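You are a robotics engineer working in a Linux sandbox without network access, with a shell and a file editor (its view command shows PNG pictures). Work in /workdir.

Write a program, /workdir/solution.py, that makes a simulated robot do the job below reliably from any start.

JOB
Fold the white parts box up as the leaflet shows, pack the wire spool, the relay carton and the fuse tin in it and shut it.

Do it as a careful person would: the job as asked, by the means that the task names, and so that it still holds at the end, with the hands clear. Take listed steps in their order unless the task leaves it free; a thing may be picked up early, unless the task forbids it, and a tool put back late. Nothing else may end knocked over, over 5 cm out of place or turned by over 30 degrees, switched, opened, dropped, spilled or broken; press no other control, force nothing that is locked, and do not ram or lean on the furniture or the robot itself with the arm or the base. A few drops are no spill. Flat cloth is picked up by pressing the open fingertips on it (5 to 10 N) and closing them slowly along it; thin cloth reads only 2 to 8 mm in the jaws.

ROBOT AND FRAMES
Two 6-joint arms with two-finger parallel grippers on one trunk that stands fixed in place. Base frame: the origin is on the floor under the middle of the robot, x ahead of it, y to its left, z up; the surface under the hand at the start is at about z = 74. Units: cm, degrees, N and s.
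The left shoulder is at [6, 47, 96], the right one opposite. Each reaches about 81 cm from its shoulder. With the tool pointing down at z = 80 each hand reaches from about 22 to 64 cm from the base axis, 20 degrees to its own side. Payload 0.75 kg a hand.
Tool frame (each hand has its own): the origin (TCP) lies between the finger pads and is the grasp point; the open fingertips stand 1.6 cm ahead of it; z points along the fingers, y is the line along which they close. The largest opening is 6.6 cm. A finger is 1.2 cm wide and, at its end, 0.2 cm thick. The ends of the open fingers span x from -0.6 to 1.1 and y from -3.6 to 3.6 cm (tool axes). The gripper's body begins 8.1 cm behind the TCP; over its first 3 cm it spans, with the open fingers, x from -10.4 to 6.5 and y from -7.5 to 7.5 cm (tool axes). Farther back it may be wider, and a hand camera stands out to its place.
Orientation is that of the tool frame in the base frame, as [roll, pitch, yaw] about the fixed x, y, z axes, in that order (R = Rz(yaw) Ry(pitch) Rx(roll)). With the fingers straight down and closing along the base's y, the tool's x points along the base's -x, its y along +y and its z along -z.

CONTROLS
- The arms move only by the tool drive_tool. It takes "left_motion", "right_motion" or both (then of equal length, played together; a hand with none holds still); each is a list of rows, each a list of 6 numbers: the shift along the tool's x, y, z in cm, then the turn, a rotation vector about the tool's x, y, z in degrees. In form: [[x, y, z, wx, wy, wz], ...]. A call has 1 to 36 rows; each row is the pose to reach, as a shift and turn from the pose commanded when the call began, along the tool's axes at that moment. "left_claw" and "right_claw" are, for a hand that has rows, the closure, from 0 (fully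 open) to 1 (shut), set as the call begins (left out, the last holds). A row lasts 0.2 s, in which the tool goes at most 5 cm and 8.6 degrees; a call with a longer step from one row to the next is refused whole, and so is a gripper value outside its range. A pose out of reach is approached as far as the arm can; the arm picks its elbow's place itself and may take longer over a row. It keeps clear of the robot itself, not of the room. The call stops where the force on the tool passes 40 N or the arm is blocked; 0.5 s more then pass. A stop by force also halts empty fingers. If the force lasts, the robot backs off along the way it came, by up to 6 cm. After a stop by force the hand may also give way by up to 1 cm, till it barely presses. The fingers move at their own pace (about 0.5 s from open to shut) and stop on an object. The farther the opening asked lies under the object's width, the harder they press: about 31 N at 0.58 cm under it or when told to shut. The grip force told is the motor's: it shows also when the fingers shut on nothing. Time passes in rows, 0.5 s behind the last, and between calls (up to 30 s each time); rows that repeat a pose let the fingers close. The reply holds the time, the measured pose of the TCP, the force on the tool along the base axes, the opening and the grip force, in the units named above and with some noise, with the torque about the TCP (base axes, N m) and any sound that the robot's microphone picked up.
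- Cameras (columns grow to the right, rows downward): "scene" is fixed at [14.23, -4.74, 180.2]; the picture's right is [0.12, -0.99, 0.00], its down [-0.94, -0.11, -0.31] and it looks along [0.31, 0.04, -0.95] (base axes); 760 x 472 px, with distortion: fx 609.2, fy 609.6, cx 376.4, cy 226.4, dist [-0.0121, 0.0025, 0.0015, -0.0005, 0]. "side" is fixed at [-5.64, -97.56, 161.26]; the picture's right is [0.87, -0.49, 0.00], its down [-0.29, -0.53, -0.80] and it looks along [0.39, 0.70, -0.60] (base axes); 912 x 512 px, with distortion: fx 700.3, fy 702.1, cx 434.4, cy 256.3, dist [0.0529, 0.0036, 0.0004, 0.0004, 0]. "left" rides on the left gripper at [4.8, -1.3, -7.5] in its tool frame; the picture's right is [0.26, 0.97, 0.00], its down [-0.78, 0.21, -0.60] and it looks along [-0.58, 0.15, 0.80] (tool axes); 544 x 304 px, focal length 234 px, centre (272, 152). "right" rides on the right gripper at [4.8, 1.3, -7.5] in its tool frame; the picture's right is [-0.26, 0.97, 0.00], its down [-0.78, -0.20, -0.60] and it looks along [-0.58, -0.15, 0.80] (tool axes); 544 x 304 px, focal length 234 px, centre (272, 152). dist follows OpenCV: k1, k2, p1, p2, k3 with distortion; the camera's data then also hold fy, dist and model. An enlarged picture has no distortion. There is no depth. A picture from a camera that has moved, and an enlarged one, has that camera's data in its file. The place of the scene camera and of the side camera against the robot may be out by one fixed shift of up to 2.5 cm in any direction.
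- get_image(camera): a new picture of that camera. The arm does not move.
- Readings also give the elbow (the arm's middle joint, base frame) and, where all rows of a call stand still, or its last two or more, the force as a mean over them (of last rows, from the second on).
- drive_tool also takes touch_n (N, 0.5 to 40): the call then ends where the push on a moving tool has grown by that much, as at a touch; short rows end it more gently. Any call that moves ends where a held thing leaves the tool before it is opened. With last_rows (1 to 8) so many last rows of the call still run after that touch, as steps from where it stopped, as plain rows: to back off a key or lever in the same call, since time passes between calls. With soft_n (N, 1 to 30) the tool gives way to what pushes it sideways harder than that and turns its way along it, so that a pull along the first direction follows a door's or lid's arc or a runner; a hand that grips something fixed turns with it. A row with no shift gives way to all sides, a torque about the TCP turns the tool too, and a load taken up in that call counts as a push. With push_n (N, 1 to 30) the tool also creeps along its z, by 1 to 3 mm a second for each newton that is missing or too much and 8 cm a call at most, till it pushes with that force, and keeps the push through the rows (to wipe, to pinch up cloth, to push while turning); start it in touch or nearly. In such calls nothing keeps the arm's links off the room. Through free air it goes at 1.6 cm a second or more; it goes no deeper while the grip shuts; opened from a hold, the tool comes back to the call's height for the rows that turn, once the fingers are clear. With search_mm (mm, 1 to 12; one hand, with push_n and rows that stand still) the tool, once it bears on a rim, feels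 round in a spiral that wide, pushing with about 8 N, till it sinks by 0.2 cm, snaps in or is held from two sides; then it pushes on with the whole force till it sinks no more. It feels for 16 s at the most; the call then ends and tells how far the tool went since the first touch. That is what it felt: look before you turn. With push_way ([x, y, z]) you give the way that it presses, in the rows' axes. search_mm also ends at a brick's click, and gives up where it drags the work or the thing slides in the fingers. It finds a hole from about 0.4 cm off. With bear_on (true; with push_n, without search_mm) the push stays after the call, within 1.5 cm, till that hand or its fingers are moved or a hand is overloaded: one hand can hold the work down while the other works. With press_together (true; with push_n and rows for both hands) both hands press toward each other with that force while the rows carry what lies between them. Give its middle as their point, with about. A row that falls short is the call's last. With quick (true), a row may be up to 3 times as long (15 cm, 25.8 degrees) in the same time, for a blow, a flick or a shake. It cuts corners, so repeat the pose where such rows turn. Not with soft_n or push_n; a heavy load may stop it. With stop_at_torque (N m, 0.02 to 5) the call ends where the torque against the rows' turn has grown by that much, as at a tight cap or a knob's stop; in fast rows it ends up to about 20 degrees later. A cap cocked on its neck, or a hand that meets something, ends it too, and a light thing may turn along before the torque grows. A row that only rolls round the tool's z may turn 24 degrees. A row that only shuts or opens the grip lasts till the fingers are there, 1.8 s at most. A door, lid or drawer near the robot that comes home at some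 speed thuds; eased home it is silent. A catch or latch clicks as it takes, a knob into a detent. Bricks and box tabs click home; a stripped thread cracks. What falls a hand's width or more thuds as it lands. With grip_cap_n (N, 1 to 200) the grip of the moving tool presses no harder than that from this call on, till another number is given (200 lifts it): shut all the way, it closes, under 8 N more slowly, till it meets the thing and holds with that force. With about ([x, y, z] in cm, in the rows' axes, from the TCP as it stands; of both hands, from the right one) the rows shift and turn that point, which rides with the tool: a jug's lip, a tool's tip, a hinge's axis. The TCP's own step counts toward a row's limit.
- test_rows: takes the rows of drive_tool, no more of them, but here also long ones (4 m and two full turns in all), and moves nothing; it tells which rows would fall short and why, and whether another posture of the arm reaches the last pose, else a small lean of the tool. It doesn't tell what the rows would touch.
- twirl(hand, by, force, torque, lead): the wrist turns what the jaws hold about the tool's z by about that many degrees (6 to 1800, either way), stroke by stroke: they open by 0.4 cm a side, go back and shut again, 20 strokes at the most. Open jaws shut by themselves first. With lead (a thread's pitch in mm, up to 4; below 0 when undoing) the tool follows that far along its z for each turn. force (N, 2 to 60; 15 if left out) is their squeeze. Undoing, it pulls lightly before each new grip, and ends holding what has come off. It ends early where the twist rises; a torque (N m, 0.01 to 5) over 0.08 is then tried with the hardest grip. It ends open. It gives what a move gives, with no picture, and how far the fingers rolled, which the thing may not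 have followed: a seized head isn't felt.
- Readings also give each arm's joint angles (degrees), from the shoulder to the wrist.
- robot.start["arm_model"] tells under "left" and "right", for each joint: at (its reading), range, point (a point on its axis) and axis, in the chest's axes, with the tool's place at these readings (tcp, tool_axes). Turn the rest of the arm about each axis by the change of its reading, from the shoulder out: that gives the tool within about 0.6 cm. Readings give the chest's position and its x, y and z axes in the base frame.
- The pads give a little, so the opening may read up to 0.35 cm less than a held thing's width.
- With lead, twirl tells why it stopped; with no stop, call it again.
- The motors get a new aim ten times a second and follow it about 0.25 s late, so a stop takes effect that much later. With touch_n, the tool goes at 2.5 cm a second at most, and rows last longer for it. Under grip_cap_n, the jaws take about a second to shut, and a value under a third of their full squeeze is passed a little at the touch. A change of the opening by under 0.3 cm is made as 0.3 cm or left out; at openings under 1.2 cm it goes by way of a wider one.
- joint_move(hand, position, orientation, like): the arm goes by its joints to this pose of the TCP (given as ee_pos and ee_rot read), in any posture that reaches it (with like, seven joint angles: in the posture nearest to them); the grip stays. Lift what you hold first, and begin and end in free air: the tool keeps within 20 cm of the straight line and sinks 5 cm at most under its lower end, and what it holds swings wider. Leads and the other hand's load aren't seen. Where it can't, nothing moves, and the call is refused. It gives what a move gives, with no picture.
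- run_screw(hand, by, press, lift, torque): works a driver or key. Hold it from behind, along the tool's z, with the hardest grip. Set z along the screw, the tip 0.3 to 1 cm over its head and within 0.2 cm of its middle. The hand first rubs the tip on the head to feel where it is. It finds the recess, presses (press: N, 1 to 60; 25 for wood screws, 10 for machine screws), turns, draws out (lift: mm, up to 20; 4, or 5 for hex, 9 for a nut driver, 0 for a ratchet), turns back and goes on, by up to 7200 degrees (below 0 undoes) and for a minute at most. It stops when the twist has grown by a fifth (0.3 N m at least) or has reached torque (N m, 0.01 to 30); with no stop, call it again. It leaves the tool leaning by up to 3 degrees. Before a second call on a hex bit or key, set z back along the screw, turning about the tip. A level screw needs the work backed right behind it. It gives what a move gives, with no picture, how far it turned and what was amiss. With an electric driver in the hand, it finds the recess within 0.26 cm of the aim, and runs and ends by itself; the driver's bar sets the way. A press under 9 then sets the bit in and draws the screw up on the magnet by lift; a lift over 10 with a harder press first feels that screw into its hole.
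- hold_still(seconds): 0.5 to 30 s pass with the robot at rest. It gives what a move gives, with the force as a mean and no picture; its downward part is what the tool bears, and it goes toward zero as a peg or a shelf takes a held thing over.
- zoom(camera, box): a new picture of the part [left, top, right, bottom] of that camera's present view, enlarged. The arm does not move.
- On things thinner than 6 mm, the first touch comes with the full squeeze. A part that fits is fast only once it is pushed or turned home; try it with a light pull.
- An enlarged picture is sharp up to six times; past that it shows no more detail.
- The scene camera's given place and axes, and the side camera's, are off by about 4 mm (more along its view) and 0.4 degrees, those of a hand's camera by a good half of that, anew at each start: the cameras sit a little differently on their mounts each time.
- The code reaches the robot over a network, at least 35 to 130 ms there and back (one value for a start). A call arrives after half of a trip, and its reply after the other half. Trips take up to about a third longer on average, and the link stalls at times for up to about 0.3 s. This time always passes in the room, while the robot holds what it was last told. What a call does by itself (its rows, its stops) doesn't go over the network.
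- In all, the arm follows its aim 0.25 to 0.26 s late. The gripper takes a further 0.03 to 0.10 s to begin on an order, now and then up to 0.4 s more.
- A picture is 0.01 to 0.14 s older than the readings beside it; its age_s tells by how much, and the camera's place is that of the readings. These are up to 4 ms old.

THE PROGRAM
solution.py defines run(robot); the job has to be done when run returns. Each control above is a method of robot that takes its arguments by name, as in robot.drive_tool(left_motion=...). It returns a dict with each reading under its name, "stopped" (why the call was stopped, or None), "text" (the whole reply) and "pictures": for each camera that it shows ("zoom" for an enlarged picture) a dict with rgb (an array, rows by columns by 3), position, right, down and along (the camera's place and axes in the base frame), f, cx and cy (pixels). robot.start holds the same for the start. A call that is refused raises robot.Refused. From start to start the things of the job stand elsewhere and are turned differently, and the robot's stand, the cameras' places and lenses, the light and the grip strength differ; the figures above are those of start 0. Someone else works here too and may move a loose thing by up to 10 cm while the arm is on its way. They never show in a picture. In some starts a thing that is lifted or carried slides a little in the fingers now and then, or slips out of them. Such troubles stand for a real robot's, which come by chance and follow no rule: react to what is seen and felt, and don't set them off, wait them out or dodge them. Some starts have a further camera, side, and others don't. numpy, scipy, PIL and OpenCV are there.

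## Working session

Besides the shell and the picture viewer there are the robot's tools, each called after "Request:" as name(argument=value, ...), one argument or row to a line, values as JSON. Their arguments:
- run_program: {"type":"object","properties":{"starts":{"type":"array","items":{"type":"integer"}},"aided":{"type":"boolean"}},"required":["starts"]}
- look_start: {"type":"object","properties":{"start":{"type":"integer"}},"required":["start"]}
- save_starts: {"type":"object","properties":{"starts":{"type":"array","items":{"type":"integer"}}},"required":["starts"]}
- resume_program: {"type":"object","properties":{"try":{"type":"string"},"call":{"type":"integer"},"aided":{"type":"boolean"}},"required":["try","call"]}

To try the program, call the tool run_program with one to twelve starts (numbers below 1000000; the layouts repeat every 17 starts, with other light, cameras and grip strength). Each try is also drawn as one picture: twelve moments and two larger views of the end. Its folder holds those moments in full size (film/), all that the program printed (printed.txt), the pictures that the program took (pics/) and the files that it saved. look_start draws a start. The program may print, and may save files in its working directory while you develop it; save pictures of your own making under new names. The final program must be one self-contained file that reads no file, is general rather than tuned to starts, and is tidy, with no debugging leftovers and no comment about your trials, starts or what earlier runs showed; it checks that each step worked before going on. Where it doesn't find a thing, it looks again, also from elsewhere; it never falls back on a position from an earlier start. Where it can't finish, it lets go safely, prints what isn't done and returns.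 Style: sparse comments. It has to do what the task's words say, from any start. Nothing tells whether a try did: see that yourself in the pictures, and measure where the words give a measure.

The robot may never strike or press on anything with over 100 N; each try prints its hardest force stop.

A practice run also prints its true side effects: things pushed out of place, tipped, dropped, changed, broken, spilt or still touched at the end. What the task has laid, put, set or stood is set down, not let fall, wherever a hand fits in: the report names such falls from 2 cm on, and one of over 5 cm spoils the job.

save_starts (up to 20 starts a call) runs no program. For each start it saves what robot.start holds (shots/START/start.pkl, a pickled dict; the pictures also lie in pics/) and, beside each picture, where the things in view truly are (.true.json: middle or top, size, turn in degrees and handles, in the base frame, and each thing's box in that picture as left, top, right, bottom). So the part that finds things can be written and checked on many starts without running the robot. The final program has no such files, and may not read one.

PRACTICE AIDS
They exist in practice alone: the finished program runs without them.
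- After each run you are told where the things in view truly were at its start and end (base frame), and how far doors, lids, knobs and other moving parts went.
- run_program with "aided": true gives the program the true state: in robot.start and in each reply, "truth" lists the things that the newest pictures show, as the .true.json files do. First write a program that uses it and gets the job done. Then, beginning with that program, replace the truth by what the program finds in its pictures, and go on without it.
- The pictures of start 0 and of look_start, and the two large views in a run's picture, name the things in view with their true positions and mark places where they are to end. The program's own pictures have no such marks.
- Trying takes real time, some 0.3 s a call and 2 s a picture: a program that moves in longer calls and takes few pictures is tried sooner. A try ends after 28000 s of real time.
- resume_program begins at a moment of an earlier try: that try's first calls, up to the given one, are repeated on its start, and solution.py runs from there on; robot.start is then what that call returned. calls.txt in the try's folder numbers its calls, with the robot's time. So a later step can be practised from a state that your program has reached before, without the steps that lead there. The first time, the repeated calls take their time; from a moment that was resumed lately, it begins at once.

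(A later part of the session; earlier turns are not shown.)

```bash
cd /workdir; cat src/a_core.py src/b_see.py
```

```text
"""Folds a roll-end mailer box with two arms, packs three things in it and shuts it."""
import re
from functools import partial

import cv2
import numpy as np
from numpy.linalg import inv, norm
from scipy.ndimage import map_coordinates
from scipy.optimize import least_squares
from scipy.spatial import ConvexHull
from scipy.spatial.transform import Rotation

TABLE = 74.0
JAWS = 6.6
X, Y, Z = np.eye(3)


class Failed(Exception):
    pass


# ---------------------------------------------------------------- poses

def unit(v):
    return np.asarray(v, float) / norm(v)


def sin(deg):
    return np.sin(np.radians(deg))


def cos(deg):
    return np.cos(np.radians(deg))


def ray(deg):
    return np.array([cos(deg), sin(deg)])


def rot(axis, deg):
    return cv2.Rodrigues(unit(axis) * np.radians(deg))[0]


def rotvec(R):
    return Rotation.from_matrix(R).as_rotvec(degrees=True)


def pose(R, p):
    M = np.eye(4)
    M[:3, :3], M[:3, 3] = R, p
    return M


def shift(x, y, z):
    return pose(np.eye(3), [x, y, z])


def about(p, axis, deg):
    R = rot(axis, deg)
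    return pose(R, p - R @ p)


def apply(M, points):
    return np.asarray(points, float) @ M[:3, :3].T + M[:3, 3]


def blend(A, B, t):
    turn = Rotation.from_rotvec(rotvec(A[:3, :3].T @ B[:3, :3]) * t, degrees=True).as_matrix()
    return pose(A[:3, :3] @ turn, A[:3, 3] * (1 - t) + B[:3, 3] * t)


def hand(point, fingers, jaws):
    """Fingertip pose; the hand's camera lies on the side jaws x fingers."""
    z = unit(fingers)
    y = unit(jaws - z * (z @ jaws))
    return pose(np.column_stack([np.cross(y, z), y, z]), point)


def nudged(M, by):
    return M @ pose(cv2.Rodrigues(np.radians(by[3:]))[0], by[:3])


def fit(misses, start, doubt, scale):
    """Least squares in which misses beyond scale count little and each value is held near zero by its doubt."""
    def residuals(values):
        m = misses(values)
        return np.r_[np.sign(m) * scale * np.sqrt(np.log1p((m / scale) ** 2)), values / doubt]

    return least_squares(residuals, start, x_scale=doubt, ftol=1e-4, max_nfev=15).x


def ramp(a, b, step):
    return np.linspace(a, b, int(np.ceil(abs(b - a) / step)) + 1)


# ---------------------------------------------------------------- arms

TIP = shift(0, 0, 1.6)
UNTIP = shift(0, 0, -1.6)
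UPPER, ELBOW_SET, FORE, WRIST = 30.0, 5.95, 30.0, 19.97 + 1.6
LOW = np.array([-172, -100, 17, -172, -102, -172])
HIGH = np.array([172, 68, 170, 172, 122, 172])
STIFF = np.array([1.5, 4.8, 4.2, 0.4, 0.9, 0.25])  # N m per degree
PLAY = np.array([0.22, 0.58, 0.48, 0.17, 0.15, 0.24])  # degrees


class Arm:
    """Poses are true fingertip poses; offsets, sag, friction and load are fed forward."""

    def __init__(self, name, reading):
        self.name = name
        self.side = 1 if name == "left" else -1
        self.sign = np.array([-1, 1, 1, -1, 1, -1]) if name == "left" else np.ones(6)
        self.shoulder = np.array([6, 47.0 * self.side, 96])
        self.base = np.eye(4)
        self.offset = np.zeros(6)
        self.bias = np.zeros(6)
        self.take(reading)
        self.resume()

    def take(self, reading):
        angles = np.array(reading[self.name + "_joint angles"])[[0, 1, 3, 4, 5, 6]]
        R = Rotation.from_euler("xyz", reading[self.name + "_ee_rot"], degrees=True).as_matrix()
        self.read = pose(R, reading[self.name + "_ee_pos"])
        fine = self.ik(self.base @ self.read @ TIP, angles)
        self.joints = fine if fine is not None and np.abs(fine - angles).max() < 0.3 else angles
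        self.force = np.array(reading[self.name + "_ft_force"])
        self.opening = reading[self.name + "_opening"]
        self.squeeze = reading[self.name + "_gripper_force"]

    def stay(self):
        """After a stop the robot holds the arm where it is."""
        self.command = self.chain(self.joints - self.sag(self.joints)[0])[0] @ UNTIP

    def resume(self):
        self.stay()
        self.recalibrated()
        self.load = np.zeros(6)
        self.way = np.zeros(6)

    def recalibrated(self):
        self.goal = self.tip()
        self.aim = self.joints + self.offset

    def chain(self, q):
        """The fingertips' pose and the joints' points and axes, as the robot reckons them."""
        a = q * self.sign
        R1 = rot(Z, a[0])
        R2 = R1 @ rot(Y, a[1])
        R3 = R2 @ rot(Y, a[2])
        R4 = R3 @ rot(Z, a[3])
        R5 = R4 @ rot(Y, a[4])
        elbow = self.shoulder + R2 @ [ELBOW_SET, 0, UPPER]
        wrist = elbow + R3[:, 2] * FORE
        points = np.array([self.shoulder, self.shoulder, elbow, wrist, wrist, wrist])
        axes = np.array([Z, R2[:, 1], R3[:, 1], R4[:, 2], R5[:, 1], R5[:, 2]]) * self.sign[:, None]
        return pose(R5 @ rot(Z, a[5]), wrist + R5[:, 2] * WRIST), points, axes

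    def fk(self, q):
        return self.base @ self.chain(q)[0]

    def ik(self, M, near=None):
        """The joints for M nearest to the given ones; with none given, the wrist bends the usual way."""
        M = inv(self.base) @ M
        w = M[:3, 3] - M[:3, 2] * WRIST - self.shoulder
        upper = np.hypot(UPPER, ELBOW_SET)
        c = (w @ w - upper ** 2 - FORE ** 2) / (2 * upper * FORE)
        if abs(c) > 1:
            return None
        bend, kink = np.arccos(c), np.arctan2(ELBOW_SET, UPPER)
        lift = np.arctan2(np.hypot(w[0], w[1]), w[2]) - np.arctan2(FORE * np.sin(bend), upper + FORE * c)
        a = np.degrees([np.arctan2(w[1], w[0]), lift - kink, bend + kink])
        W = (rot(Z, a[0]) @ rot(Y, a[1] + a[2])).T @ M[:3, :3]
        options = []
        for s in (1, -1):
            b = np.degrees([np.arctan2(s * W[1, 2], s * W[0, 2]), s * np.arccos(np.clip(W[2, 2], -1, 1)),
                            np.arctan2(s * W[2, 1], -s * W[2, 0])])
            q = np.r_[a, b] * self.sign
            if near is None:
                return q
            q[[3, 5]] += 360 * np.round((near - q)[[3, 5]] / 360)
            options.append(q)
        return min(options, key=lambda q: np.abs(q - near).sum())

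    def posture(self, M):
        q = self.ik(M)
        return q if self.allows(q, 2) else None

    def allows(self, q, margin=0):
        return q is not None and (q - self.offset > LOW + margin).all() and (q - self.offset < HIGH - margin).all()

    def room(self, way):
        """The least distance in degrees from a joint's limit or a straight wrist along the way."""
        q, least = self.posture(way[0]), np.inf
        for M in way:
            q = None if q is None else self.ik(M, q)
            if q is None:
                return -np.inf
            least = min(least, (q - self.offset - LOW).min(), (HIGH - q + self.offset).min(), q[4] - 12)
        return least

    def tip(self):
        return self.fk(self.joints + self.offset)

    def sag(self, q):
        M, p, axes = self.chain(q)
        masses = [((p[1] + p[2]) / 2, 0.9, 1), ((p[2] + p[3]) / 2, 0.8, 2),
                  (p[3] + M[:3, 2] * 4, 0.25, 4), (apply(M, [-2.5, 0, -13.6]), 0.6, 5)]
        g = np.array([sum(np.cross(c - p[j], -0.0981 * m * Z) @ axes[j] for c, m, k in masses if k >= j)
                      for j in range(6)])
        return g * [0, 0.13, 0.16, 0.7, 0.4, 0] + [0, 0.35, 0, 0, 0, 0], PLAY + [0, 0.08 * (g[1] - 6), 0, 0, 0, 0]

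    def order(self, M, load):
        """The pose to command next so that the fingertips come to M and exert the wrench load."""
        q = self.ik(M, self.aim)
        if not self.allows(q):
            raise Failed(f"the {self.name} hand cannot reach {M[:3, 3].round(1)}")
        _, p, axes = self.chain(q)
        torque = ((np.cross(M[:3, 3] - p, load[:3]) + load[3:]) * axes).sum(1) / 100
        aim = q + torque / STIFF
        self.way = np.clip(self.way + (aim - self.aim) / 0.12, -1, 1)
        self.aim, self.goal, self.load = aim, M, load
        sag, play = self.sag(q)
        return self.chain(aim - self.offset - sag - self.bias + play * self.way)[0] @ UNTIP


def pressing(M, force, finger=0.0):
    """A waypoint that presses down on the table, with the fingertip at finger along the jaws."""
    push = -force * Z
    return M, np.r_[push, np.cross(M[:3, 1] * finger, push)]


class Rig:
    def __init__(self, robot):
        self.robot = robot
        self.arms = [Arm(name, robot.start) for name in ("left", "right")]
        self.clicks = 0
        self.carrying = False

    def call(self, control, **arguments):
        try:
            reply = getattr(self.robot, control)(**arguments)
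        except self.robot.Refused as refusal:
            raise Failed(f"{control} was refused: {refusal}") from None
        if "left_ee_pos" in reply:
            for arm in self.arms:
                arm.take(reply)
        self.clicks += "".join(re.findall("heard:.*", reply["text"])).count("click")
        return reply

    def place(self, arm, M):
        """Goes to M by the joints, which also fixes the commanded pose."""
        arm.aim = arm.posture(M)
        arm.way = np.sign(arm.aim - arm.joints - arm.offset)
        command = arm.order(M, np.zeros(6))
        like = np.insert(arm.aim, 2, 0)
        angles = Rotation.from_matrix(command[:3, :3]).as_euler("xyz", degrees=True)
        self.call("joint_move", hand=arm.name, position=command[:3, 3].tolist(), orientation=angles.tolist(),
                  like=like.tolist())
        arm.command = command

    def rows(self, arm, way, step, turn):
        commands = []
        for point in way:
            M, load = point if isinstance(point, tuple) else (point, np.zeros(6))
            A, before = arm.goal, arm.load
            n = int(max(norm(M[:3, 3] - A[:3, 3]) / step,
                        norm(rotvec(A[:3, :3].T @ M[:3, :3])) / turn) + 0.999) or 1
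            for t in np.arange(1, n + 1) / n:
                C = arm.order(blend(A, M, t), before + (load - before) * t)
                last = commands[-1] if commands else arm.command
                k = int(max(norm(C[:3, 3] - last[:3, 3]) / 4.9,
                            norm(rotvec(last[:3, :3].T @ C[:3, :3])) / 8.5)) + 1
                commands += [blend(last, C, (i + 1) / k) for i in range(k)]
        return commands

    def move(self, ways, opening=None, cap=None, step=3.0, turn=6.0, **more):
        """Leads the arms through their waypoints together."""
        plans = {arm: self.rows(arm, way, step, turn) for arm, way in ways.items()}
        count, first = max(len(plan) for plan in plans.values()), 0
        while first < count:
            arguments = dict(more) if cap is None else dict(more, grip_cap_n=cap)
            for arm, plan in plans.items():
                part = (plan + plan[-1:] * count)[first:min(first + 36, count)]
                steps = [inv(arm.command) @ C for C in part]
                arguments[arm.name + "_motion"] = [[*S[:3, 3].tolist(), *rotvec(S[:3, :3]).tolist()] for S in steps]
                arm.command = part[-1]
                if opening is not None and arm in ways:
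                    arguments[arm.name + "_claw"] = float(np.clip(1 - opening / JAWS, 0, 1))
            reply = self.call("drive_tool", **arguments)
            stopped = reply["stopped"] or ("out of reach" if "out of reach" in reply["text"] else None)
            row = re.search(r"row (\d+)", stopped or "")
            if row and "left the tool" in stopped and not self.carrying:
                first += min(int(row[1]), len(part))
                for arm in self.arms:
                    plans.setdefault(arm, [arm.command])
                    arm.stay()
                count = max(count, first + 1)
            elif stopped:
                for arm in self.arms:
                    arm.resume()
                raise Failed(f"the move was stopped: {stopped}")
            else:
                first += 36

    def travel(self, arm, M, opening=None):
        """Goes straight to M through free air, turning the hand the way its joints allow."""
        first, last = arm.ik(arm.goal, arm.aim), arm.posture(M)
        if last is None:
            raise Failed(f"the {arm.name} hand cannot reach {M[:3, 3].round(1)}")
        way = []
        for t in ramp(0, 1, 10 / max(np.abs(last - first).max(), 1))[1:]:
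            W = arm.fk(first + (last - first) * t)
            straight = pose(W[:3, :3], arm.goal[:3, 3] * (1 - t) + M[:3, 3] * t)
            way.append(straight if arm.allows(arm.ik(straight, first + (last - first) * t), 1) else W)
        self.move({arm: way}, opening, step=4.0, turn=7.0)
        arm.bias += 0.4 * np.clip(arm.joints + arm.offset - arm.aim, -0.6, 0.6)


# ---------------------------------------------------------------- the box
# Box frame: origin on the table under the middle of the base, y towards the lid, x towards the robot.
# It is left-handed when the lid lies to the left, so that one choreography serves both cases.

CARD = 0.3
BLANK = {  # panel: parent, a point of its hinge, its outline for x > 0 (None: no cut between two corners)
    "base": (None, None, [(8.65, -7.65), None, (8.65, 7.66)]),
    "side": ("base", (8.65, 0), [(8.65, -7.4), None, (14, -7.4), (14, 7.4), None, (8.65, 7.4)]),
    "front ear": ("side", (0, -7.32), [(9, -7.4), (9, -13.35), (12.8, -13.35), (13.8, -11.3), (13.8, -7.4)]),
    "back ear": ("side", (0, 7.32), [(13.8, 7.4), (13.8, 11.3), (12.8, 13.35), (9, 13.35), (9, 7.4)]),
    "front wall": ("base", (0, -7.65), [(8.82, -12.96), (8.82, -7.65)]),
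    "wall top": ("front wall", (0, -12.96), [(8.4, -13.64), None, (8.4, -12.96)]),
    "inner wall": ("wall top", (0, -13.64), [(0, -18.85), (2.9, -18.85), (3.05, -19.15), (6.25, -19.15), (6.4, -18.85),
                                             (8.1, -18.85), (8.4, -13.64)]),
    "back wall": ("base", (0, 7.66), [(8.68, 7.66), (8.68, 12.96)]),
    "lid": ("back wall", (0, 12.96), [(8.3, 12.96), None, (8.3, 27.26)]),
    "wing": ("lid", (8.21, 0), [(8.3, 13.1), None, (8.9, 13.9), (10, 14.5), (11.6, 16.5), (12.7, 18.7), (12.7, 25),
                                (8.3, 26.7)]),
    "flap": ("lid", (0, 27.26), [(7.75, 27.26), (6.6, 31.85), (0, 31.85)]),
}
PAIRED = ("side", "front ear", "back ear", "wing")


def dotted(a, b):
    return a + np.outer(np.arange(0.35, norm(b - a) - 0.3, 0.5), unit(b - a))


class Panel:
    """One stiff piece of the blank; paired ones are named (kind, +1 or -1) for the near and the far one."""

    def __init__(self, kind, x):
        parent, hinge, outline = BLANK[kind]
        self.name = (kind, x) if x else kind
        self.parent = (parent, x) if parent in PAIRED else parent
        corners, points, normals = [], [np.empty((0, 3))], [np.empty((0, 3))]
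        for s in [x] if x else (1, -1):
            line = [c and np.array([s * c[0], c[1], CARD / 2]) for c in outline]
            corners += [c for c in line if c is not None]
            for a, b in zip(line, line[1:]):
                if a is not None and b is not None:
                    points.append(dotted(a, b))
                    normals.append(np.tile(s * np.cross(unit(b - a), Z), (len(points[-1]), 1)))
        self.points, self.normals = np.concatenate(points), np.concatenate(normals)
        self.bounds = ConvexHull(np.array(corners)[:, :2]).equations
        if hinge:
            self.hinge = np.array([hinge[0] * (x or 1), hinge[1], CARD / 2])
            self.out = unit(self.hinge * [1, 1, 0])
            self.axis = np.cross(self.out, Z)
            ends = [(c - self.hinge) @ self.axis for c in corners if (c - self.hinge) @ self.out < 0.2]
            self.crease = dotted(self.hinge + min(ends) * self.axis, self.hinge + max(ends) * self.axis)


PANELS = [Panel(kind, x) for kind in BLANK for x in ((1, -1) if kind in PAIRED else (0,))]


def placed(angles):
    """Where each panel is carried from its flat place."""
    moves = {"base": np.eye(4)}
    for panel in PANELS[1:]:
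        moves[panel.name] = moves[panel.parent] @ about(panel.hinge, panel.axis, angles.get(panel.name, 0))
    return moves


def borders(angles, eye):
    """Points on the cut edges and sharp folds seen from eye, each with a step along and a step to the darker side."""
    moves, parts = placed(angles), []
    eyes = {name: apply(inv(M), eye) - Z * CARD / 2 for name, M in moves.items()}
    faces = {name: Z * np.sign(e[2]) * CARD / 2 for name, e in eyes.items()}

    def add(name, points, out, darker):
        parts.append(apply(moves[name], np.stack([points, points + 0.1 * np.cross(Z, out), points + 0.1 * darker], 1)))

    for panel in PANELS:
        name, face = panel.name, faces[panel.name]
        add(name, panel.points + face, panel.normals, panel.normals)
        towards = eyes[name] - panel.points
        strip = ((towards * panel.normals).sum(1) > 0.5 * norm(towards, axis=1)) & (apply(moves[name], panel.points)[:, 2] > 1.2)
        add(name, panel.points[strip] - face, panel.normals[strip], face)
        if angles.get(name, 0) > 45:
            for owner, out in ((panel.parent, panel.out), (name, -panel.out)):
                if abs(moves[owner][2, 2]) > 0.72:
                    add(owner, panel.crease + faces[owner] - out * faces[owner][2], out, out)
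    edges = np.concatenate(parts)
    seen = np.ones(len(edges), bool)
    for panel in PANELS:
        p, e = apply(inv(moves[panel.name]), edges[:, 0]) - Z * CARD / 2, eyes[panel.name]
        crossing = p[:, :2] + (e[:2] - p[:, :2]) * (p[:, 2] / (p[:, 2] - e[2] + 1e-9))[:, None]
        inside = (crossing @ panel.bounds[:, :2].T + panel.bounds[:, 2] < 0.15).all(1)
        seen &= ~(inside & (p[:, 2] * np.sign(e[2]) < -0.2))
    return edges[seen]


def moved(box, x, y, turn):
    return pose(rot(Z, turn) @ box[:3, :3], box[:3, 3] + [x, y, 0])


# ---------------------------------------------------------------- pictures

SLACK = np.array([(x, y, 0) for x in ramp(-0.3, 0.3, 0.1) for y in ramp(-0.3, 0.3, 0.1)])


def camera_of(picture):
    return pose(np.column_stack([picture["right"], picture["down"], picture["along"]]), picture["position"])


def sample(image, at):
    return map_coordinates(image, [at[..., 1], at[..., 0]], order=1, mode="nearest")


class View:
    """A picture with its camera's pose. Card is told from wood and from its own cut edges by its blue."""

    def __init__(self, picture, camera):
        self.camera = camera
        self.f, self.centre = picture["f"], np.array([picture["cx"], picture["cy"]]) - 0.5
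        rgb = np.ascontiguousarray(picture["rgb"])
        if "dist" in picture:
            K = [np.array([[self.f, 0, self.centre[0]], [0, fy, self.centre[1]], [0, 0, 1]])
                 for fy in (picture.get("fy", self.f), self.f)]
            rgb = cv2.undistort(rgb, K[0], np.array(picture["dist"], float), None, K[1])
        self.rgb = rgb.astype(np.float32)
        smooth = cv2.GaussianBlur(self.rgb, (0, 0), 1)
        bright = smooth.max(2) / np.percentile(smooth.max(2), 95)
        tint = smooth[..., 2] / (smooth[..., 0] + 1)
        grey = tint > 0.95 * np.percentile(tint[bright > 0.9], 80)
        dark = ((bright < 0.27) | (grey & (bright < 0.5))).astype(np.uint8)
        dark = cv2.morphologyEx(dark, cv2.MORPH_OPEN, np.ones((6, 6), np.uint8))
        self.clear = cv2.distanceTransform(np.pad(1 - dark[1:-1, 1:-1], 1), cv2.DIST_L2, 3)
        blue = self.rgb[..., 2] / np.percentile(smooth[..., 2], 95)
        self.sharp = cv2.GaussianBlur(blue, (0, 0), 0.7)
        self.cues = np.sqrt(blue) / 0.15, np.log((self.rgb[..., 2] + 8) / (self.rgb[..., 0] + 8)) / 0.3
        self.slopes = {}

    def project(self, points, camera=None):
        camera = self.camera if camera is None else camera
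        d = (points - camera[:3, 3]) @ camera[:3, :3]
        return self.centre + self.f * d[..., :2] / np.maximum(d[..., 2:], 0.1)

    def ground(self, pixels, height):
        rays = np.c_[(np.reshape(pixels, (-1, 2)) - self.centre) / self.f, np.ones(np.size(pixels) // 2)] @ self.camera[:3, :3].T
        return self.camera[:3, 3] + rays * ((TABLE + height - self.camera[2, 3]) / rays[:, 2:])

    def scale(self, point):
        """Pixels to the centimetre."""
        return self.f / norm(point - self.camera[:3, 3])

    def edges(self, box, angles):
        return borders(angles, apply(inv(box), self.camera[:3, 3]))

    def lines(self, box, edges):
        """Where the edge points fall in the picture, and their outward normals there."""
        at, along, out = self.project(apply(box, edges)).transpose(1, 0, 2)
        normals = (along - at)[:, ::-1] * [1, -1]
        normals *= np.sign(((out - at) * normals).sum(1))[:, None] / (norm(normals, axis=1)[:, None] + 1e-9)
        return at, normals

    def contrast(self, at, normals, blur):
        """How sharply the picture darkens outwards at these places, from -1 to 1; 0 near the robot's dark parts."""
        if blur not in self.slopes:
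            self.slopes[blur] = 0
            for cue, weight in zip(self.cues, (0.4, 0.6)):
                slope = np.stack(np.gradient(cv2.GaussianBlur(cue, (0, 0), blur))[::-1], -1) * -2.5 * np.hypot(blur, 0.8)
                self.slopes[blur] += slope * (weight * (self.clear > 1.5 * blur + 1) / np.sqrt(1 + (slope ** 2).sum(-1)))[..., None]
        slope = self.slopes[blur]
        u, v = (np.clip(at[..., k] + 0.5, 0, slope.shape[1 - k] - 1).astype(int) for k in (0, 1))
        s = slope[v, u]
        return s[..., 0] * normals[:, 0] + s[..., 1] * normals[:, 1] - 0.7 * np.abs(s[..., 0] * normals[:, 1] - s[..., 1] * normals[:, 0])

    def search(self, box, angles, reach, turn, step):
        """The best-fitting pose of the box within reach and turn of the given one."""
        edges = self.edges(box, angles)
        edges = edges[::max(int(step / 0.3), 1)]
        shifts = np.array([[x, y, 0] for x in ramp(-reach, reach, step) for y in ramp(-reach, reach, step)])
        blur = max(round(0.7 * step * self.scale(box[:3, 3]), 1), 0.8)
        best = []
        for angle in ramp(-turn, turn, step * 3.5):
            turned = moved(box, 0, 0, angle)
            at = self.project(apply(turned, edges[:, 0]) + shifts[:, None])
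            scores = self.contrast(at, self.lines(turned, edges)[1], blur).sum(1)
            best.append((scores.max(), *shifts[scores.argmax(), :2], angle))
        return moved(box, *max(best)[1:])

    def score(self, box, angles):
        """How well the box with these angles fits, with the camera allowed to be a little off."""
        edges = self.edges(box, angles)
        at = self.project(apply(box, edges[:, 0]) + SLACK[:, None])
        return (self.contrast(at, self.lines(box, edges)[1], 1.3).sum(1) - 40 * (SLACK ** 2).sum(1)).max()

    def steps(self, frame, edges, radius):
        """The edge points, the steepest step within radius pixels of each, and the normals there."""
        at, normals = self.lines(frame, edges)
        offsets = np.arange(-radius - 1, radius + 1.1, 0.5)
        profile = sample(self.sharp, at[:, None] + normals[:, None] * offsets[:, None])
        drop = profile[:, :-2] - profile[:, 2:]
        k = drop[:, 1:-1].argmax(1) + 1
        a, b, c = (drop[np.arange(len(k)), k + i] for i in (-1, 0, 1))
        found = at + normals * (offsets[k + 1] + 0.25 * (a - c) / np.minimum(a - 2 * b + c, -1e-6))[:, None]
        good = b >= np.maximum(np.maximum(a, c), 0.01)
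        return edges[good, 0], found[good], normals[good]

    def match(self, box, edges, radius):
        points, found, normals = self.steps(box, edges, radius)
        good = self.contrast(found, normals, 0.8) > 0.3
        return points[good], found[good], normals[good]

    def misses(self, matches, box, camera=None):
        points, found, normals = matches
        return ((self.project(apply(box, points), camera) - found) * normals).sum(1)

    def support(self, box, edges):
        """The share of the unhidden edge points that show, and their number."""
        count = (sample(self.clear, self.lines(box, edges)[0]) > 2.2).sum()
        return len(self.match(box, edges, 1.5)[0]) / max(count, 1), count

    def refine(self, box, angles, radii=(3, 2)):
        edges = self.edges(box, angles)
        for radius in radii:
            matches = self.match(box, edges, radius)
            box = moved(box, *fit(lambda v: self.misses(matches, moved(box, *v)), np.zeros(3), np.ones(3), 0.7))
        return box

    def align(self, box, reach):
        """Moves the camera until the flat blank fits; returns the matches."""
        edges = self.edges(box, {})
        for radius in [r for r in (20, 14, 8, 5, 3, 2) if r <= reach]:
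            matches = self.match(box, edges, radius)
            by = fit(lambda v: self.misses(matches, box, nudged(self.camera, v)), np.zeros(6), np.full(6, 2.0), radius / 6 + 0.3)
            self.camera = nudged(self.camera, by)
        return self.match(box, edges, 2)
```

```bash
cd /workdir; cat src/b_things.py src/b_tune.py
```

```text
# ---------------------------------------------------------------- the things to pack

class Thing:
    """size is length, width and height; berth is its place from the box's middle, along the base axes.

    The thing is known by a patch (length, width, height) of a certain tint."""

    def __init__(self, name, size, patches, tints, berth):
        self.name, self.size, self.patches, self.tints, self.berth = name, size, patches, tints, berth
        self.round = size[0] == size[1]
        self.pose = None

    def tint(self, view, middle):
        """Redness for the spool, else blueness; for the carton's white label, the other two are left out."""
        r, g, b = np.log(np.moveaxis(cv2.GaussianBlur(view.rgb, (0, 0), 0.7), -1, 0) + 8)
        label = np.ones((int(2.6 * view.scale(middle)) | 1,) * 2, np.uint8)
        red = cv2.morphologyEx(np.clip(r + b - 2 * g, -0.1, 0.6), cv2.MORPH_CLOSE, label)
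        blue = np.minimum(b - r, 0.6)
        if self.name == "relay carton":
            blue[(red > 0.35) | (cv2.morphologyEx(blue, cv2.MORPH_CLOSE, label) > 0.3)] = -1
        return 1.7 * red if self.round else blue

    def find(self, view, middle, reach, step=0.15):
        """The pose within reach of middle where the patch stands out best from all four sides, or None."""
        tint = self.tint(view, middle)
        offsets = np.arange(-reach - 4, reach + 4, step)
        grid = np.stack(np.meshgrid(offsets, offsets, [0], indexing="ij"), -1)[:, :, 0]
        outside = norm(grid, axis=-1) > reach

        def mean(image, long, wide):
            return cv2.blur(image, (int(wide / step) | 1, int(long / step) | 1))

        best = (0, None)
        for length, width, height in self.patches:
            for angle in range(0, 90 if self.round else 180, 5):
                frame = pose(rot(Z, angle), [*middle[:2], TABLE])
                points = apply(frame, grid) + height * Z
                image = cv2.remap(tint, view.project(points).astype(np.float32), None, cv2.INTER_LINEAR, borderValue=9)
                inner = mean(image, length - 0.3, width - 0.3)
                rims = mean(image, 0.4, width * 0.7), mean(image, length * 0.7, 0.4)
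                steps = inner - [np.roll(rims[axis], side * round((half + 0.2) / step), axis)
                                 for axis, half in enumerate((length / 2, width / 2)) for side in (1, -1)]
                score = np.minimum(steps.min(0) + 0.5 * steps.mean(0), 3 * steps.min(0))
                score[outside | (inner < self.tints[0]) | (inner > self.tints[1]) | (np.abs(points[..., 0] - 45) > 27)] = 0
                if score.max() > best[0]:
                    best = score.max(), frame @ shift(*grid.reshape(-1, 3)[score.argmax()])
        if DEBUG: self.score = best[0]
        return best[1] if best[0] > 0.35 else None

    def shows(self, view, place):
        """Whether colour shows where the thing would lie at that place on the white card."""
        points = np.array([(x, y, 1) for x in ramp(-0.5, 0.5, 0.05) for y in ramp(-0.5, 0.5, 0.05)]) * self.size
        rgb = np.array([sample(view.rgb[..., k], view.project(apply(place, points))) for k in range(3)])
        return (rgb.min(0) < 0.5 * rgb.max(0)).mean() > 0.05


def things():
    return [Thing("wire spool", (4.8, 4.8, 1.8), [(4.8, 4.8, 1.2)], (0.3, 2), (0, -3.1)),
            Thing("relay carton", (5.6, 4.0, 1.9), [(4.6, 3.1, 1.9), (5.6, 4.0, 1.9)], (-1.1, 0.1), (3.2, 2.6)),
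            Thing("fuse tin", (6.1, 3.7, 1.7), [(6.1, 3.7, 1.3)], (0.1, 2), (-3.3, 2.5))]


# ---------------------------------------------------------------- calibration

LOOKS = np.array([(1, 0, 133, 75, 44, 111), (46, -11, 131, 64, 36, 78), (51, 48, 44, 21, 95, 46), (72, 52, 48, -19, 103, 60),
                  (62, 5, 127, -44, 48, -42), (73, 26, 88, -57, 57, -110), (4, 20, 116, 54, 75, -95)], float)
FINGER = np.array([(1.4, 4.41, -2.5), (0.92, 3.31, -0.08), (-0.07, 3.28, -0.14), (-1.08, 3.56, -3.0)])
# How far off each arm may be: its six joints, then the seats of its base and of its camera (three shifts, three turns).
DOUBT = np.array([1, 1, 1, 3, 3, 3, 0.5, 0.5, 0.1, 0.15, 0.4, 0.01, 0.25, 0.25, 0.45, 0.22, 0.22, 0.22])


def finger_edges():
    """The outlines of the open fingertips, as seen by the hand's camera."""
    edges = []
    for side in (1, -1):
        corners = FINGER * [1, side, 1]
        inside = corners.mean(0) + [0, 0.3 * side, -1]
        for a, b in zip(corners, corners[1:]):
            for point in a + np.outer(np.linspace(0.15, 0.85, 6), b - a):
                edges.append([point, point + 0.1 * unit(b - a), point + 0.05 * (inside - point)])
    return np.array(edges)


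def locate(views, box, angles, names):
    """The box's pose in the first view and the named hinges' angles in all of them, starting from what is expected."""
    scene, best = views[0], (0.4, None, None)
    for reach, turn, step in ((0.8, 3, 0.2), (4, 20, 0.4), (12, 45, 0.8)):
        found, bent = scene.search(box, angles, reach, turn, step), dict(angles)
        found = scene.refine(scene.search(found, angles, step, 4 * step, 0.2), angles)
        for name in names:
            trials = ramp(-15, 115, 1.0 if name in ("back wall", "lid") else 2.5)
            scores = [sum(view.score(found, {**bent, name: a}) for view in views) for a in trials]
            bent[name] = trials[np.argmax(scores - np.minimum(0.2 * np.abs(trials - angles[name]), 6))]
        found = scene.refine(found, bent)
        best = max(best, (scene.support(found, scene.edges(found, bent))[0], found, bent), key=lambda b: b[0])
        if best[0] > 0.6:
            break
    if DEBUG: locate.support = best[0], reach
    return best[1:]


class Eyes:
    def __init__(self, rig):
        self.rig = rig
        pictures = rig.robot.start["pictures"]
        self.mounts = {arm: inv(arm.read @ TIP) @ camera_of(pictures[arm.name]) for arm in rig.arms}
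        self.errors = {arm: np.zeros(6) for arm in rig.arms}
        self.whole = View(pictures["scene"], camera_of(pictures["scene"]))
        self.correction = np.eye(4)

    def camera(self, arm, joints):
        return arm.fk(joints + arm.offset) @ nudged(self.mounts[arm], self.errors[arm])

    def hand(self, arm):
        self.rig.call("hold_still", seconds=0.5)
        picture = self.rig.call("get_image", camera=arm.name)["pictures"][arm.name]
        joints = arm.ik(arm.base @ camera_of(picture) @ inv(self.mounts[arm]), arm.joints)
        joints = arm.joints if joints is None else joints
        view = View(picture, self.camera(arm, joints))
        view.arm, view.joints = arm, joints
        return view

    def scene(self, middle=None, size=None):
        """The scene camera's picture, or its enlarged part round a point."""
        if middle is None:
            picture = self.rig.call("get_image", camera="scene")["pictures"]["scene"]
        else:
            at = self.whole.project(middle, self.correction @ self.whole.camera)
            frame = np.array(self.whole.rgb.shape[1::-1])
            half = np.minimum(self.whole.scale(middle) * size / 2, frame / 2)
            at = np.clip(at, half, frame - half)
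            picture = self.rig.call("zoom", camera="scene", box=np.r_[at - half, at + half].astype(int).tolist())["pictures"]["zoom"]
        return View(picture, self.correction @ camera_of(picture))

    def find_blank(self):
        view = self.scene()
        box = view.search(shift(42, 0, TABLE), {}, 24, 180, 1.2)
        box = view.refine(view.search(box, {}, 1.5, 5, 0.3), {})
        return box if view.support(box, view.edges(box, {}))[0] > 0.5 else None

    def adjust(self, values):
        for arm, own in zip(self.rig.arms, values.reshape(2, -1)):
            seat = shift(*arm.shoulder)
            arm.offset, arm.base, self.errors[arm] = own[:6], nudged(seat, own[6:12]) @ inv(seat), own[12:]

    def calibrate(self, seen, views):
        """Fits the arms' errors to hand views of the flat blank and of the fingertips; returns the blank's pose."""
        fingers, values = finger_edges(), np.zeros(3 + 2 * len(DOUBT))

        def misses(values):
            self.adjust(values[3:])
            box = moved(seen, *values[:3])
            return np.concatenate([view.misses(matches, box, self.camera(view.arm, view.joints)) for view, matches in blanks] +
                                  [view.misses(matches, np.eye(4), nudged(self.mounts[view.arm], self.errors[view.arm]))
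                                   for view, matches in tips])

        for radius in (20, 10, 5, 2):
            box, blanks, tips = moved(seen, *values[:3]), [], []
            for view in views:
                view.camera = nudged(self.mounts[view.arm], self.errors[view.arm])
                tips.append((view, view.steps(np.eye(4), fingers, radius)))
                view.camera = self.camera(view.arm, view.joints)
                if radius == 20:
                    view.camera = box @ inv(view.search(box, {}, 7, 8, 0.8)) @ view.camera
                matches = view.align(box, radius)
                if len(matches[0]) > 50 and view.support(box, view.edges(box, {}))[0] > 0.6:
                    blanks.append((view, matches))
            if min(sum(view.arm is arm for view, _ in blanks) for arm in self.rig.arms) < (2 if radius > 2 else 5):
                return None
            values = fit(misses, values, np.r_[5, 5, 5, DOUBT, DOUBT] / 3, radius / 6 + 0.6)
        miss = np.abs(misses(values)).mean()
        if DEBUG: print(len(blanks), round(miss, 2), end=' ', file=LOG)
        for arm in self.rig.arms:
            arm.recalibrated()
        return moved(seen, *values[:3]) if miss < 0.6 else None

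    def settle_scene(self, box, seen):
        """Corrects the scene camera, which showed the blank at seen, by the blank's true pose."""
        self.correction = box @ inv(seen) @ self.correction
        view = self.scene(apply(box, [0, 6, 0]), 60)
        before = view.camera
        view.align(box, 8)
        self.correction = view.camera @ inv(before) @ self.correction
```

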